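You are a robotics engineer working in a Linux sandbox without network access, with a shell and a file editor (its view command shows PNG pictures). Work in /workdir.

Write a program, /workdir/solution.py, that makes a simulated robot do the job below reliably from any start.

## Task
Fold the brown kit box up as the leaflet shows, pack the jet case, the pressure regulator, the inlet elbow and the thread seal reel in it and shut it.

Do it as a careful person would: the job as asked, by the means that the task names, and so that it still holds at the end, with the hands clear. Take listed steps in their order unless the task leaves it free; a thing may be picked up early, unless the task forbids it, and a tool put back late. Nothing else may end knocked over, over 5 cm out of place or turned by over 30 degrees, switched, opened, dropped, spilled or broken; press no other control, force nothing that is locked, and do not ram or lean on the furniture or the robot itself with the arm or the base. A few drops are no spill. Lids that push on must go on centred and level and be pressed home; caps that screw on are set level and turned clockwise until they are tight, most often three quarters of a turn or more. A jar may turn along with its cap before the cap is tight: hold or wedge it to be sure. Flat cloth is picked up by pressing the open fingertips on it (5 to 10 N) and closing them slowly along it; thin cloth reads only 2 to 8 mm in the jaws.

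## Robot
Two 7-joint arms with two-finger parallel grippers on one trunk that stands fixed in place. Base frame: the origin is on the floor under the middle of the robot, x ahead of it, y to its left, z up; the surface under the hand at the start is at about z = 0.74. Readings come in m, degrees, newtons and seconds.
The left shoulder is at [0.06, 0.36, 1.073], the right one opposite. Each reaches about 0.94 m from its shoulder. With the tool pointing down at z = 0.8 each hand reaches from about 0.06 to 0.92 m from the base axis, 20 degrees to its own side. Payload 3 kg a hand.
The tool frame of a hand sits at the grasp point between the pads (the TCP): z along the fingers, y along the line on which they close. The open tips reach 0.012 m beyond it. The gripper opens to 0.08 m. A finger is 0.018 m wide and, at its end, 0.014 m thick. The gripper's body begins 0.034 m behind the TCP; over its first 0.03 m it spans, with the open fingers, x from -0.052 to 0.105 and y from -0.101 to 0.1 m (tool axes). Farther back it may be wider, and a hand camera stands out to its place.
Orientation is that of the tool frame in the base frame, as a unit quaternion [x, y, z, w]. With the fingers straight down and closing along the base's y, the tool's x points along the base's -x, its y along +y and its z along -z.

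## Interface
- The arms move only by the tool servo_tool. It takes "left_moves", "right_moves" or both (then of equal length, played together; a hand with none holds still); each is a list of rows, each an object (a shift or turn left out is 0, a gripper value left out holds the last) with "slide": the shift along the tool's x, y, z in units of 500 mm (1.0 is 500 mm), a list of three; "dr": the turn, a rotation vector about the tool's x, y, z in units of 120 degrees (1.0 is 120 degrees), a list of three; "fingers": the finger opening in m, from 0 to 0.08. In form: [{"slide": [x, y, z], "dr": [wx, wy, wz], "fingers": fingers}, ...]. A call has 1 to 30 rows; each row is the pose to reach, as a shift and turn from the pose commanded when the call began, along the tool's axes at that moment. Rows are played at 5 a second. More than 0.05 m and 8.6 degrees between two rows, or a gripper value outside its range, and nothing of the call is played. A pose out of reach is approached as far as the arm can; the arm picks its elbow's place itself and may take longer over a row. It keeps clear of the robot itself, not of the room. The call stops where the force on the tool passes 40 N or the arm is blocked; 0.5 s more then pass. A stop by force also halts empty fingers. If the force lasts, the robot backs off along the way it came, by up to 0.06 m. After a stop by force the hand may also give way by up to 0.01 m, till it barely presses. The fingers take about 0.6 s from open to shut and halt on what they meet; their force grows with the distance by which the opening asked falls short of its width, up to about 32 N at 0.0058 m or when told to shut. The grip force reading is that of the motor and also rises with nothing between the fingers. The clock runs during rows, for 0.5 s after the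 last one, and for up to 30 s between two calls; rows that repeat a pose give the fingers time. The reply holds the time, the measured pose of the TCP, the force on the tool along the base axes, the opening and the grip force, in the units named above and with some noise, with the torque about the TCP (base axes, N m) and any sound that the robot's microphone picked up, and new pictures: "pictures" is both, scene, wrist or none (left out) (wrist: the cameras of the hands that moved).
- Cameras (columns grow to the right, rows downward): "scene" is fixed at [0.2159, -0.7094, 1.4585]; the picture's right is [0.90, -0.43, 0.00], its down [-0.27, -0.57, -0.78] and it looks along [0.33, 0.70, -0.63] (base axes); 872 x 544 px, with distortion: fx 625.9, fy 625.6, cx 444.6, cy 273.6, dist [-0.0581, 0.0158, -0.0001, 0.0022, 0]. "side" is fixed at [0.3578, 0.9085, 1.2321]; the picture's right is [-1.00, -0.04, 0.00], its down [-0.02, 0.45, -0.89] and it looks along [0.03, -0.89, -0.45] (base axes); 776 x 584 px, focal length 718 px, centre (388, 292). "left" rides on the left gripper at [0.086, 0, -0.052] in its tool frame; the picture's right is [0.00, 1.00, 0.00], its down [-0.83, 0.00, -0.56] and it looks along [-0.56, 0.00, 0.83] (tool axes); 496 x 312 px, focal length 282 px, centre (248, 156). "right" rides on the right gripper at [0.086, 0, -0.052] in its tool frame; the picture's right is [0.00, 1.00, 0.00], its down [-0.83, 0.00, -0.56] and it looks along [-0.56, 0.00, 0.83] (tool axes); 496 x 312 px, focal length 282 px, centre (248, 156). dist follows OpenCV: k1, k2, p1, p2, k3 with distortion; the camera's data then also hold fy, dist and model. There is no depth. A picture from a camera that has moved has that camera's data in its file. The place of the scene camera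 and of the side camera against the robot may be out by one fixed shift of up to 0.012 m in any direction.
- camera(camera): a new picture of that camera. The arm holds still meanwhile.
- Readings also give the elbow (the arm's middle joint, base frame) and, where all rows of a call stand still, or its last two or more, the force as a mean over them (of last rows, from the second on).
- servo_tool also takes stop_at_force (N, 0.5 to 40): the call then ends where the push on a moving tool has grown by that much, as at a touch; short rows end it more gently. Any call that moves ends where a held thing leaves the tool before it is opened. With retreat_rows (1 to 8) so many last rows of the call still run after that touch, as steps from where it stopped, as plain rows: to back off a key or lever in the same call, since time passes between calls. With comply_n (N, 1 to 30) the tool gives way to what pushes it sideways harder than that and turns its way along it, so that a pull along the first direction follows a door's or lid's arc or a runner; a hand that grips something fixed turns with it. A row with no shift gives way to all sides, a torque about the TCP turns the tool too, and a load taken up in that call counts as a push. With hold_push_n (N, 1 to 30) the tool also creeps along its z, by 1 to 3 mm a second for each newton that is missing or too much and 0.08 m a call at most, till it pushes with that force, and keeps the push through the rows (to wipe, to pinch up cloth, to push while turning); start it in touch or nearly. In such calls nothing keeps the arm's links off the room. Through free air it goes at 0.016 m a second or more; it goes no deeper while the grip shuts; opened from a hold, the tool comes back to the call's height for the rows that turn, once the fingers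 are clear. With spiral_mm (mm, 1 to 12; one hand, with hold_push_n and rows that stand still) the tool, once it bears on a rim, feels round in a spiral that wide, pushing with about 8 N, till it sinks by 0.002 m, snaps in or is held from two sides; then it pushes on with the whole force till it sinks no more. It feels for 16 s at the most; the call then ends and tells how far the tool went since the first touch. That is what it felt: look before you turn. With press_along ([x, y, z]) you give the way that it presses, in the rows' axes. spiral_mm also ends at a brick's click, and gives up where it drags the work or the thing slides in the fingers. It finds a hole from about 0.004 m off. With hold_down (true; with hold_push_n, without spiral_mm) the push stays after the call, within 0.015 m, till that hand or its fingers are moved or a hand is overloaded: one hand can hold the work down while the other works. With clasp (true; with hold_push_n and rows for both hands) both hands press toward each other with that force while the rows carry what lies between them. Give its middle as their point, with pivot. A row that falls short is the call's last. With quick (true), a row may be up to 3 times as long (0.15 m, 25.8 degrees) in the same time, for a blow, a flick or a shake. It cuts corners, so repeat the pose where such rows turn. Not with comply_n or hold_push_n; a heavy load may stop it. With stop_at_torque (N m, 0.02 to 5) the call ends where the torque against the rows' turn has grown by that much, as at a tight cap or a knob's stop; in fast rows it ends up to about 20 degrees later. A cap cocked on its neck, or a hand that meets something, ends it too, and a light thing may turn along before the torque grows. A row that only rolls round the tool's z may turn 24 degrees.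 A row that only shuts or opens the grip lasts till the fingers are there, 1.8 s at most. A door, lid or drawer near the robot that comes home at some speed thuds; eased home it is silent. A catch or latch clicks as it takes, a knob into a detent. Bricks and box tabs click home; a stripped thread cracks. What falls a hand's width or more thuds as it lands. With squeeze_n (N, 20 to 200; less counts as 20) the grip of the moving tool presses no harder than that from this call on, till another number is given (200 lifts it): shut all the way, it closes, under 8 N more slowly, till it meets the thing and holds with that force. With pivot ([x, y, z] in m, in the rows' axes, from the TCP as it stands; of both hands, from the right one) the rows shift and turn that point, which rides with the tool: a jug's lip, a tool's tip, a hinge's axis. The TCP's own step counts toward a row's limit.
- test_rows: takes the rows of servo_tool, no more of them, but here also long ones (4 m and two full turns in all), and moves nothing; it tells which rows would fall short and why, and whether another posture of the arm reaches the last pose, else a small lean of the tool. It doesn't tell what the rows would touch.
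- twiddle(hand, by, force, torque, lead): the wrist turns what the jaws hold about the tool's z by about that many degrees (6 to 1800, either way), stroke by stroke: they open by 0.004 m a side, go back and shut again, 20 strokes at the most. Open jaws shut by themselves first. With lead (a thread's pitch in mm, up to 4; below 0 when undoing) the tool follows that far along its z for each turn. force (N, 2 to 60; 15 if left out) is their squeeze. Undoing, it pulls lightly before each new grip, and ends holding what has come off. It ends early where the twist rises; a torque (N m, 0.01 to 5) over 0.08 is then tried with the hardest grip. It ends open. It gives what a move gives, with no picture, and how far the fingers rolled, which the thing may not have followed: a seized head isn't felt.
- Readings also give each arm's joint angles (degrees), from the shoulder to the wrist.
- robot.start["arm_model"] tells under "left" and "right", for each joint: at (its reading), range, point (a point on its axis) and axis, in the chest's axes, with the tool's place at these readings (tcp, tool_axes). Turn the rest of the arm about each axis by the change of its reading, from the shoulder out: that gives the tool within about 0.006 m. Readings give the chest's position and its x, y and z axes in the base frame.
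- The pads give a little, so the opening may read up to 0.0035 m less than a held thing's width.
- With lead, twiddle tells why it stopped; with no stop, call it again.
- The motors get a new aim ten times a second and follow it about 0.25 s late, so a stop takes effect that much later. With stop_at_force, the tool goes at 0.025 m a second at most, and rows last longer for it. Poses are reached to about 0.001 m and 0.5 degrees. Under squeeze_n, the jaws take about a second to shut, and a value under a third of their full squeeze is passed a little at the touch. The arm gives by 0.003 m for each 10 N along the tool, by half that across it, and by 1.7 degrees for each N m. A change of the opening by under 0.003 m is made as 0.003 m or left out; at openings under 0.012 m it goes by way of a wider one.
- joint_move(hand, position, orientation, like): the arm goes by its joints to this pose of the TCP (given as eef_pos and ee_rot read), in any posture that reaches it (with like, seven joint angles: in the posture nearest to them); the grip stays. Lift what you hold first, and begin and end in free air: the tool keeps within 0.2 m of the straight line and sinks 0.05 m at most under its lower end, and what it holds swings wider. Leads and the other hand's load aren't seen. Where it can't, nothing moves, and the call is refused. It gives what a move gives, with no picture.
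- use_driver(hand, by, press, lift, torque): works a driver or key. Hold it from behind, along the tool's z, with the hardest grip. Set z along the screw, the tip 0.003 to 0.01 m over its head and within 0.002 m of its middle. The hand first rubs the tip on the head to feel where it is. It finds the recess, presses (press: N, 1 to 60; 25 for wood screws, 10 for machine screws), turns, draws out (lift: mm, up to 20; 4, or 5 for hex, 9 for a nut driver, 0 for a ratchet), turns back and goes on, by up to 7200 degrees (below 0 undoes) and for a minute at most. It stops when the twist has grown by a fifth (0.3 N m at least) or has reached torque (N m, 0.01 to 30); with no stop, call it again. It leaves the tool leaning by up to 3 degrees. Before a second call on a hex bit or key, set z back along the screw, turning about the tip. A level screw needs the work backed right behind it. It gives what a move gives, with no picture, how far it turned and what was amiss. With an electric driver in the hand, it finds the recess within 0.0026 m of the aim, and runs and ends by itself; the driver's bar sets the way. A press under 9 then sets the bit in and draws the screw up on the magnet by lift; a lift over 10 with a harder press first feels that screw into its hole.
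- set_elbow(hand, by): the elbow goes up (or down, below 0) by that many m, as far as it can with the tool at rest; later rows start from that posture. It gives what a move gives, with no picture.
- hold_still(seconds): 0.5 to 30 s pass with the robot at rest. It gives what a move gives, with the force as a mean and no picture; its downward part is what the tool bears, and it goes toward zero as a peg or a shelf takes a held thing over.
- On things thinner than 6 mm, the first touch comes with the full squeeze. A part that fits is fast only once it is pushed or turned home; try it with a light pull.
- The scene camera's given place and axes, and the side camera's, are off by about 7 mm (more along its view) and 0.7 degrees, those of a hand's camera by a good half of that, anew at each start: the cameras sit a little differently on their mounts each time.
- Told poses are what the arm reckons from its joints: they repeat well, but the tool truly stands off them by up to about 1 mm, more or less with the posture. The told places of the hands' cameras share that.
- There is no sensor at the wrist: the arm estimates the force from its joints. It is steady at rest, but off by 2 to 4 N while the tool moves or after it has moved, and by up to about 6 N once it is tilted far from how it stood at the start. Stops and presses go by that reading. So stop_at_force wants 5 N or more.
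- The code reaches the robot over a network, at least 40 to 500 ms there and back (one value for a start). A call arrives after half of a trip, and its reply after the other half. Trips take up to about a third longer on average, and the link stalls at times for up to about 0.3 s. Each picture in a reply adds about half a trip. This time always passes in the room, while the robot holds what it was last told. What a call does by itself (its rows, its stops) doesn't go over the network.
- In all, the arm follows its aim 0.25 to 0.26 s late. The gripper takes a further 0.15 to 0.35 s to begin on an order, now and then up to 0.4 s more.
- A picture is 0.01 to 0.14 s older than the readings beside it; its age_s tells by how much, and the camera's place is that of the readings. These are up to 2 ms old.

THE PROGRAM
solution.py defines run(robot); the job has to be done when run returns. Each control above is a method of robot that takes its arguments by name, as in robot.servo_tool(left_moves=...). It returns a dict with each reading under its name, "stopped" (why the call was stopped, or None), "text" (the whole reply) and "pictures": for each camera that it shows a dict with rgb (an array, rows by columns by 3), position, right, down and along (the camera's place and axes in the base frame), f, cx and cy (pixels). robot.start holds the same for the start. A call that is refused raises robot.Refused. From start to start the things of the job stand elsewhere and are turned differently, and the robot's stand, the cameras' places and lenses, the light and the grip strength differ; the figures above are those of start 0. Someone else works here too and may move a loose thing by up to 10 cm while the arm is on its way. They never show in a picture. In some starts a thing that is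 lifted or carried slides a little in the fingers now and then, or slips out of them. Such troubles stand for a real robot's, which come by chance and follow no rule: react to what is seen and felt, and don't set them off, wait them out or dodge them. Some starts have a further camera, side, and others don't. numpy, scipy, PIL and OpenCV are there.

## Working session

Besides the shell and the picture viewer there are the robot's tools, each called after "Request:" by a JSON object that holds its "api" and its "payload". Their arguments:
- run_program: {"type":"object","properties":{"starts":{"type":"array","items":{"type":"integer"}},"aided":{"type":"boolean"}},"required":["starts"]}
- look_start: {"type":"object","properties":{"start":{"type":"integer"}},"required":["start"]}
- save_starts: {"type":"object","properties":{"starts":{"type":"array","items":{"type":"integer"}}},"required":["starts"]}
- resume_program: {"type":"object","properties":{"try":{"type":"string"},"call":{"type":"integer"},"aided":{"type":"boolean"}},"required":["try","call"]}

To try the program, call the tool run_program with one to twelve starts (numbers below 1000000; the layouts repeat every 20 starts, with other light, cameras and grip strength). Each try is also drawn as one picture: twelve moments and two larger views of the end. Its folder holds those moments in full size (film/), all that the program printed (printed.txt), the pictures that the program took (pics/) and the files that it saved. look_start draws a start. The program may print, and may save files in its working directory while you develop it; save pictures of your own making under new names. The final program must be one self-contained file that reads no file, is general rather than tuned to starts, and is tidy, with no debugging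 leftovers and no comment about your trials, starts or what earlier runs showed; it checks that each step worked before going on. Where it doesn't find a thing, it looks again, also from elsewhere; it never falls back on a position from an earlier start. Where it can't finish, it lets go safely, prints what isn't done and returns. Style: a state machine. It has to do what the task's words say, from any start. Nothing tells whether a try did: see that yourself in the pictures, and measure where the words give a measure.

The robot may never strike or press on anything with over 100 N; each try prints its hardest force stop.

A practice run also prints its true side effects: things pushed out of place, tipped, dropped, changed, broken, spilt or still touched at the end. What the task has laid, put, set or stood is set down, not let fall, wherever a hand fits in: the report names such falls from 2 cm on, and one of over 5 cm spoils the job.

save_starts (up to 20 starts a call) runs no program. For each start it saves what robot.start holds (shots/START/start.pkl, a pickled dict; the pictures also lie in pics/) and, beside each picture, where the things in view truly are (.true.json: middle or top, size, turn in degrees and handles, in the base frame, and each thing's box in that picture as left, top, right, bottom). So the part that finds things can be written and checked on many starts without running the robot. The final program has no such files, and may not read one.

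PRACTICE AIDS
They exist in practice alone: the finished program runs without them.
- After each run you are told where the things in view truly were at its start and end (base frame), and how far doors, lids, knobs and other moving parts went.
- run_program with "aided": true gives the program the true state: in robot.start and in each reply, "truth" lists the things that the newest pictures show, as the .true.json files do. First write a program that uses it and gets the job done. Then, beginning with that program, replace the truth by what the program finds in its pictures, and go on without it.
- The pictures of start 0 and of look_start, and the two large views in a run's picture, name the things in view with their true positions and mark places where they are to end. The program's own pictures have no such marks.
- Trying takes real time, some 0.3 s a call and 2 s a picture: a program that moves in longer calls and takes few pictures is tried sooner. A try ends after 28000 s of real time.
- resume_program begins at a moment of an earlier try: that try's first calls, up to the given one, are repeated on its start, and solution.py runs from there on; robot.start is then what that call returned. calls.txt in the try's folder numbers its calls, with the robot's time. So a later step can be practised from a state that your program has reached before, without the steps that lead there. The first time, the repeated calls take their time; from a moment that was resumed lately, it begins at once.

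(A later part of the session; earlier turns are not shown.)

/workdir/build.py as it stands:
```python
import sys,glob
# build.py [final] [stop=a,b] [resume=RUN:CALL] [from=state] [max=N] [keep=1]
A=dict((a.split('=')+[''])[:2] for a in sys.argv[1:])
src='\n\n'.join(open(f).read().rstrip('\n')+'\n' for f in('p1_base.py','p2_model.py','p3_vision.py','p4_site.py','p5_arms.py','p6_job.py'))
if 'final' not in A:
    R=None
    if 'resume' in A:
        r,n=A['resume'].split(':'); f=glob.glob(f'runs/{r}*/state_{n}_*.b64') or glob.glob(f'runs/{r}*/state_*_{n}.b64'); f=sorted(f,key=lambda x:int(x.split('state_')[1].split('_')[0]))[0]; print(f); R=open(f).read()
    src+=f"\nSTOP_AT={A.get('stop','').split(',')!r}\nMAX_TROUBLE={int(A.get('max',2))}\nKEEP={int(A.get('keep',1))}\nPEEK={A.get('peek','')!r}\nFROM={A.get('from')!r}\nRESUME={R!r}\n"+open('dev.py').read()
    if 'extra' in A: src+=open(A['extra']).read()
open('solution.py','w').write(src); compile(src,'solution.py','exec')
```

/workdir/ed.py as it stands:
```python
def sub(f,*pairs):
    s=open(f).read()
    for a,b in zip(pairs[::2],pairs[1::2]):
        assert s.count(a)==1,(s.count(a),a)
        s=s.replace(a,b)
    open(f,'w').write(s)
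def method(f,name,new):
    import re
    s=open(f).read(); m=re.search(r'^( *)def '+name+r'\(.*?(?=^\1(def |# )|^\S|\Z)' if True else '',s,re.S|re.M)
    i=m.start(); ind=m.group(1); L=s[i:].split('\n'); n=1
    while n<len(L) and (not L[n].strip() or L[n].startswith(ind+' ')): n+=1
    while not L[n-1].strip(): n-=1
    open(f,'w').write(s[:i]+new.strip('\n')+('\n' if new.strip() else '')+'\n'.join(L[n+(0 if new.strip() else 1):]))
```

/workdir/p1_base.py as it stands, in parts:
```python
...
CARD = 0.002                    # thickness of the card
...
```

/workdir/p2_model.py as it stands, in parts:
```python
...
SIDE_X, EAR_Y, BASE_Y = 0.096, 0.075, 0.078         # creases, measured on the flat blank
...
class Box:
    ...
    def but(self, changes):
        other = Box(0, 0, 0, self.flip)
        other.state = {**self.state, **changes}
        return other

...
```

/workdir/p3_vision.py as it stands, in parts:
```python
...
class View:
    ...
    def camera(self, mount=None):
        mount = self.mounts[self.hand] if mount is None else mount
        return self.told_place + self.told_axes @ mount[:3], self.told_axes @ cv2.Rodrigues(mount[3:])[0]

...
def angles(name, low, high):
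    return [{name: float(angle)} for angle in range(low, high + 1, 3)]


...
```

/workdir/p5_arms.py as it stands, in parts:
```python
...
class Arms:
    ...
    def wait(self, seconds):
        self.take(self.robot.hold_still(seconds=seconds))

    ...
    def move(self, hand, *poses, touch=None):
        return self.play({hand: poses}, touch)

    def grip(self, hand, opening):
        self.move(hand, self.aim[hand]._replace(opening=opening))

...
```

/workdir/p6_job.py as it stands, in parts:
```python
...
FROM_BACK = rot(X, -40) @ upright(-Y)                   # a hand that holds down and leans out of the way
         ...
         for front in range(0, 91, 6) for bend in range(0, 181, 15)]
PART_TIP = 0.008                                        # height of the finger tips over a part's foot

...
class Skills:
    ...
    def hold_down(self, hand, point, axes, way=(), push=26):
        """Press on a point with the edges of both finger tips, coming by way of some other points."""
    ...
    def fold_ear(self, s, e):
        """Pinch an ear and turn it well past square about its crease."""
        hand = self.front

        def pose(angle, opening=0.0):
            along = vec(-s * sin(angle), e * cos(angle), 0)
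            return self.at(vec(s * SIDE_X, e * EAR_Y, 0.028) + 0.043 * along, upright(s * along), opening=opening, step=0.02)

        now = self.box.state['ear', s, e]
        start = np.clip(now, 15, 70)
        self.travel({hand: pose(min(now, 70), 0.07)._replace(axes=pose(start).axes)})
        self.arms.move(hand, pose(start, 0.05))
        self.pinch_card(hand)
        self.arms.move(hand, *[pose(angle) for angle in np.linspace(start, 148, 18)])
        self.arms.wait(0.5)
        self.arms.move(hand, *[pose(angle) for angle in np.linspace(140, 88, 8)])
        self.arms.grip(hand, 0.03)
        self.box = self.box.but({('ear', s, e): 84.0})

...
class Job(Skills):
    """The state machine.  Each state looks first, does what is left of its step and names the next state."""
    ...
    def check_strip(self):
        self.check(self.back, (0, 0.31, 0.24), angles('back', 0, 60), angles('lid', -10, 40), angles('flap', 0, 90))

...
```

```bash
cd /workdir; python3 - <<'E'
from ed import *
sub('p6_job.py',"""        \"\"\"Pinch an ear and turn it well past square about its crease.\"\"\"
        hand = self.front
""","""        \"\"\"Pinch an ear and turn it well past square.  A back ear that stood out would block the back wall.\"\"\"
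        hand = self.front
        peak, seconds = (156, 4.0) if e > 0 else (152, 1.0)
""","e * EAR_Y, 0.028) + 0.043 * along","e * EAR_Y, 0.033) + 0.05 * along",
"""np.linspace(start, 148, 18)])
        self.arms.wait(0.5)
        self.arms.move(hand, *[pose(angle) for angle in np.linspace(140, 88, 8)])
        self.arms.grip(hand, 0.03)
        self.box = self.box.but({('ear', s, e): 84.0})""","""np.linspace(start, peak, 19)])
        self.arms.wait(seconds)
        self.arms.move(hand, *[pose(angle) for angle in np.linspace(peak - 8, 96, 8)])
        self.arms.grip(hand, 0.03)
        self.box = self.box.but({('ear', s, e): 87.0})""",
"angles('back', 0, 60), angles('lid', -10, 40), angles('flap', 0, 90))","COVER, angles('flap', 0, 90))",
"PART_TIP = 0.008 ","COVER = [{'back': float(back), 'lid': float(lid)} for back in range(0, 61, 4) for lid in range(-6, 50, 6)]\nPART_TIP = 0.008 ")
E
cat > x1.py <<'E'
_bw=Job.back_wall
def _b(self):
    self.hold_down(self.back, (0, 0.265, CARD), FROM_BACK); _P.camera(camera='scene')
    self.fold_ear(1,1); self.fold_ear(-1,1)
    return _bw(self)
Job.back_wall=_b
E
python3 build.py resume=047_start3:215 peek=back_wall,wings,flap,pack,shut,verify max=0 extra=x1.py
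```

```text
runs/047_start3/state_215_roll_over.b64
```

Request:
{"api": "resume_program", "payload": {"try": "047_start3", "call": 215, "aided": true}}

```text
start 3: the program ran to its end; ended at 367 s after 3 calls; force stops 1, the hardest at 40 N; side effects: kit box front is still touched; kit box inner is still touched; kit box back is still touched; picture: runs/055_start3/film.png
truly, at the start (base frame, m): brown kit box middle [0.452, -0.16, 0.741], turned -12.0 degrees; jet case middle [0.412, -0.441, 0.75], turned -152.0 degrees; brown kit box inside top [0.452, -0.159, 0.742], turned -12.0 degrees; pressure regulator middle [0.648, -0.521, 0.751], turned -42.0 degrees; inlet elbow middle [0.393, 0.168, 0.75], turned 80.0 degrees; thread seal reel middle [0.458, 0.314, 0.749], turned 142.0 degrees; brown kit box lid middle [0.494, 0.038, 0.741], turned to 0.0 degrees (shut 90.0, open 0.0); brown kit box right lid wing middle [0.604, 0.018, 0.741], turned to 0.0 degrees (shut 90.0, open 0.0); brown kit box lid flap middle [0.513, 0.131, 0.741], turned to 0.0 degrees (shut 90.0, open 0.0); brown kit box back wall middle [0.473, -0.059, 0.741], turned to -0.0 degrees (shut 90.0, open 0.0); brown kit box left lid wing middle [0.385, 0.064, 0.741], turned to 0.0 degrees (shut 90.0, open 0.0); brown kit box right back ear middle [0.592, -0.085, 0.741], turned to 0.0 degrees (shut 90.0, open 0.0); leaflet middle [0.754, -0.083, 0.873], turned -87.0 degrees; brown kit box inner wall middle [0.419, -0.316, 0.741], turned to -0.0 degrees (shut 90.0, open 0.0); brown kit box left back ear middle [0.354, -0.034, 0.741], turned to 0.0 degrees (shut 90.0, open 0.0); brown kit box wall top middle [0.424, -0.289, 0.741], turned to -0.0 degrees (shut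 90.0, open 0.0)
truly, at the end (base frame, m): brown kit box middle [0.437, -0.042, 0.741], turned 1.0 degrees; jet case middle [0.412, -0.441, 0.75], turned -152.0 degrees; brown kit box inside top [0.437, -0.04, 0.743], turned 1.0 degrees; pressure regulator middle [0.648, -0.521, 0.751], turned -42.0 degrees; thread seal reel middle [0.459, 0.39, 0.749], turned 172.0 degrees; brown kit box inner wall middle [0.438, -0.114, 0.768], turned to 101.8 degrees (shut 90.0, open 0.0); brown kit box front wall middle [0.438, -0.12, 0.767], turned to 89.7 degrees (shut 90.0, open 0.0); brown kit box back wall middle [0.436, 0.062, 0.741], turned to -0.4 degrees (shut 90.0, open 0.0); brown kit box wall top middle [0.438, -0.117, 0.792], turned to 78.6 degrees (shut 90.0, open 0.0); brown kit box left front ear middle [0.371, -0.118, 0.767], turned to 89.6 degrees (shut 90.0, open 0.0); brown kit box right back ear middle [0.505, 0.04, 0.767], turned to 78.8 degrees (shut 90.0, open 0.0); brown kit box left back ear middle [0.367, 0.038, 0.767], turned to 78.5 degrees (shut 90.0, open 0.0); brown kit box lid middle [0.434, 0.161, 0.741], turned to 0.5 degrees (shut 90.0, open 0.0); brown kit box left side middle [0.341, -0.043, 0.767], turned to 89.6 degrees (shut 90.0, open 0.0); brown kit box right side middle [0.534, -0.04, 0.767], turned to 89.8 degrees (shut 90.0, open 0.0); brown kit box right lid wing middle [0.546, 0.166, 0.742], turned to 0.3 degrees (shut 90.0, open 0.0)
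truly, parts that move: brown kit box lid turns from 90 (shut) to 0 (open) degrees: 0 at the start, 0 to 0.7 on the way, 0.5 at the end; brown kit box right lid wing turns from 90 (shut) to 0 (open) degrees: 0 at the start, 0 to 0.3 on the way, 0.3 at the end; brown kit box lid flap turns from 90 (shut) to 0 (open) degrees: 0 at the start, 0 to 0 on the way, 0 at the end; brown kit box back wall turns from 90 (shut) to 0 (open) degrees: -0 at the start, -1 to -0 on the way, -0.4 at the end; brown kit box left lid wing turns from 90 (shut) to 0 (open) degrees: 0 at the start, 0 to 0.2 on the way, 0.2 at the end; brown kit box right back ear turns from 90 (shut) to 0 (open) degrees: 0 at the start, 0 to 79.3 on the way, 78.8 at the end; brown kit box inner wall turns from 90 (shut) to 0 (open) degrees: -0 at the start, -0 to 101.9 on the way, 101.8 at the end; brown kit box left back ear turns from 90 (shut) to 0 (open) degrees: 0 at the start, 0 to 79 on the way, 78.5 at the end
stopped by harness ['roll_over']
```

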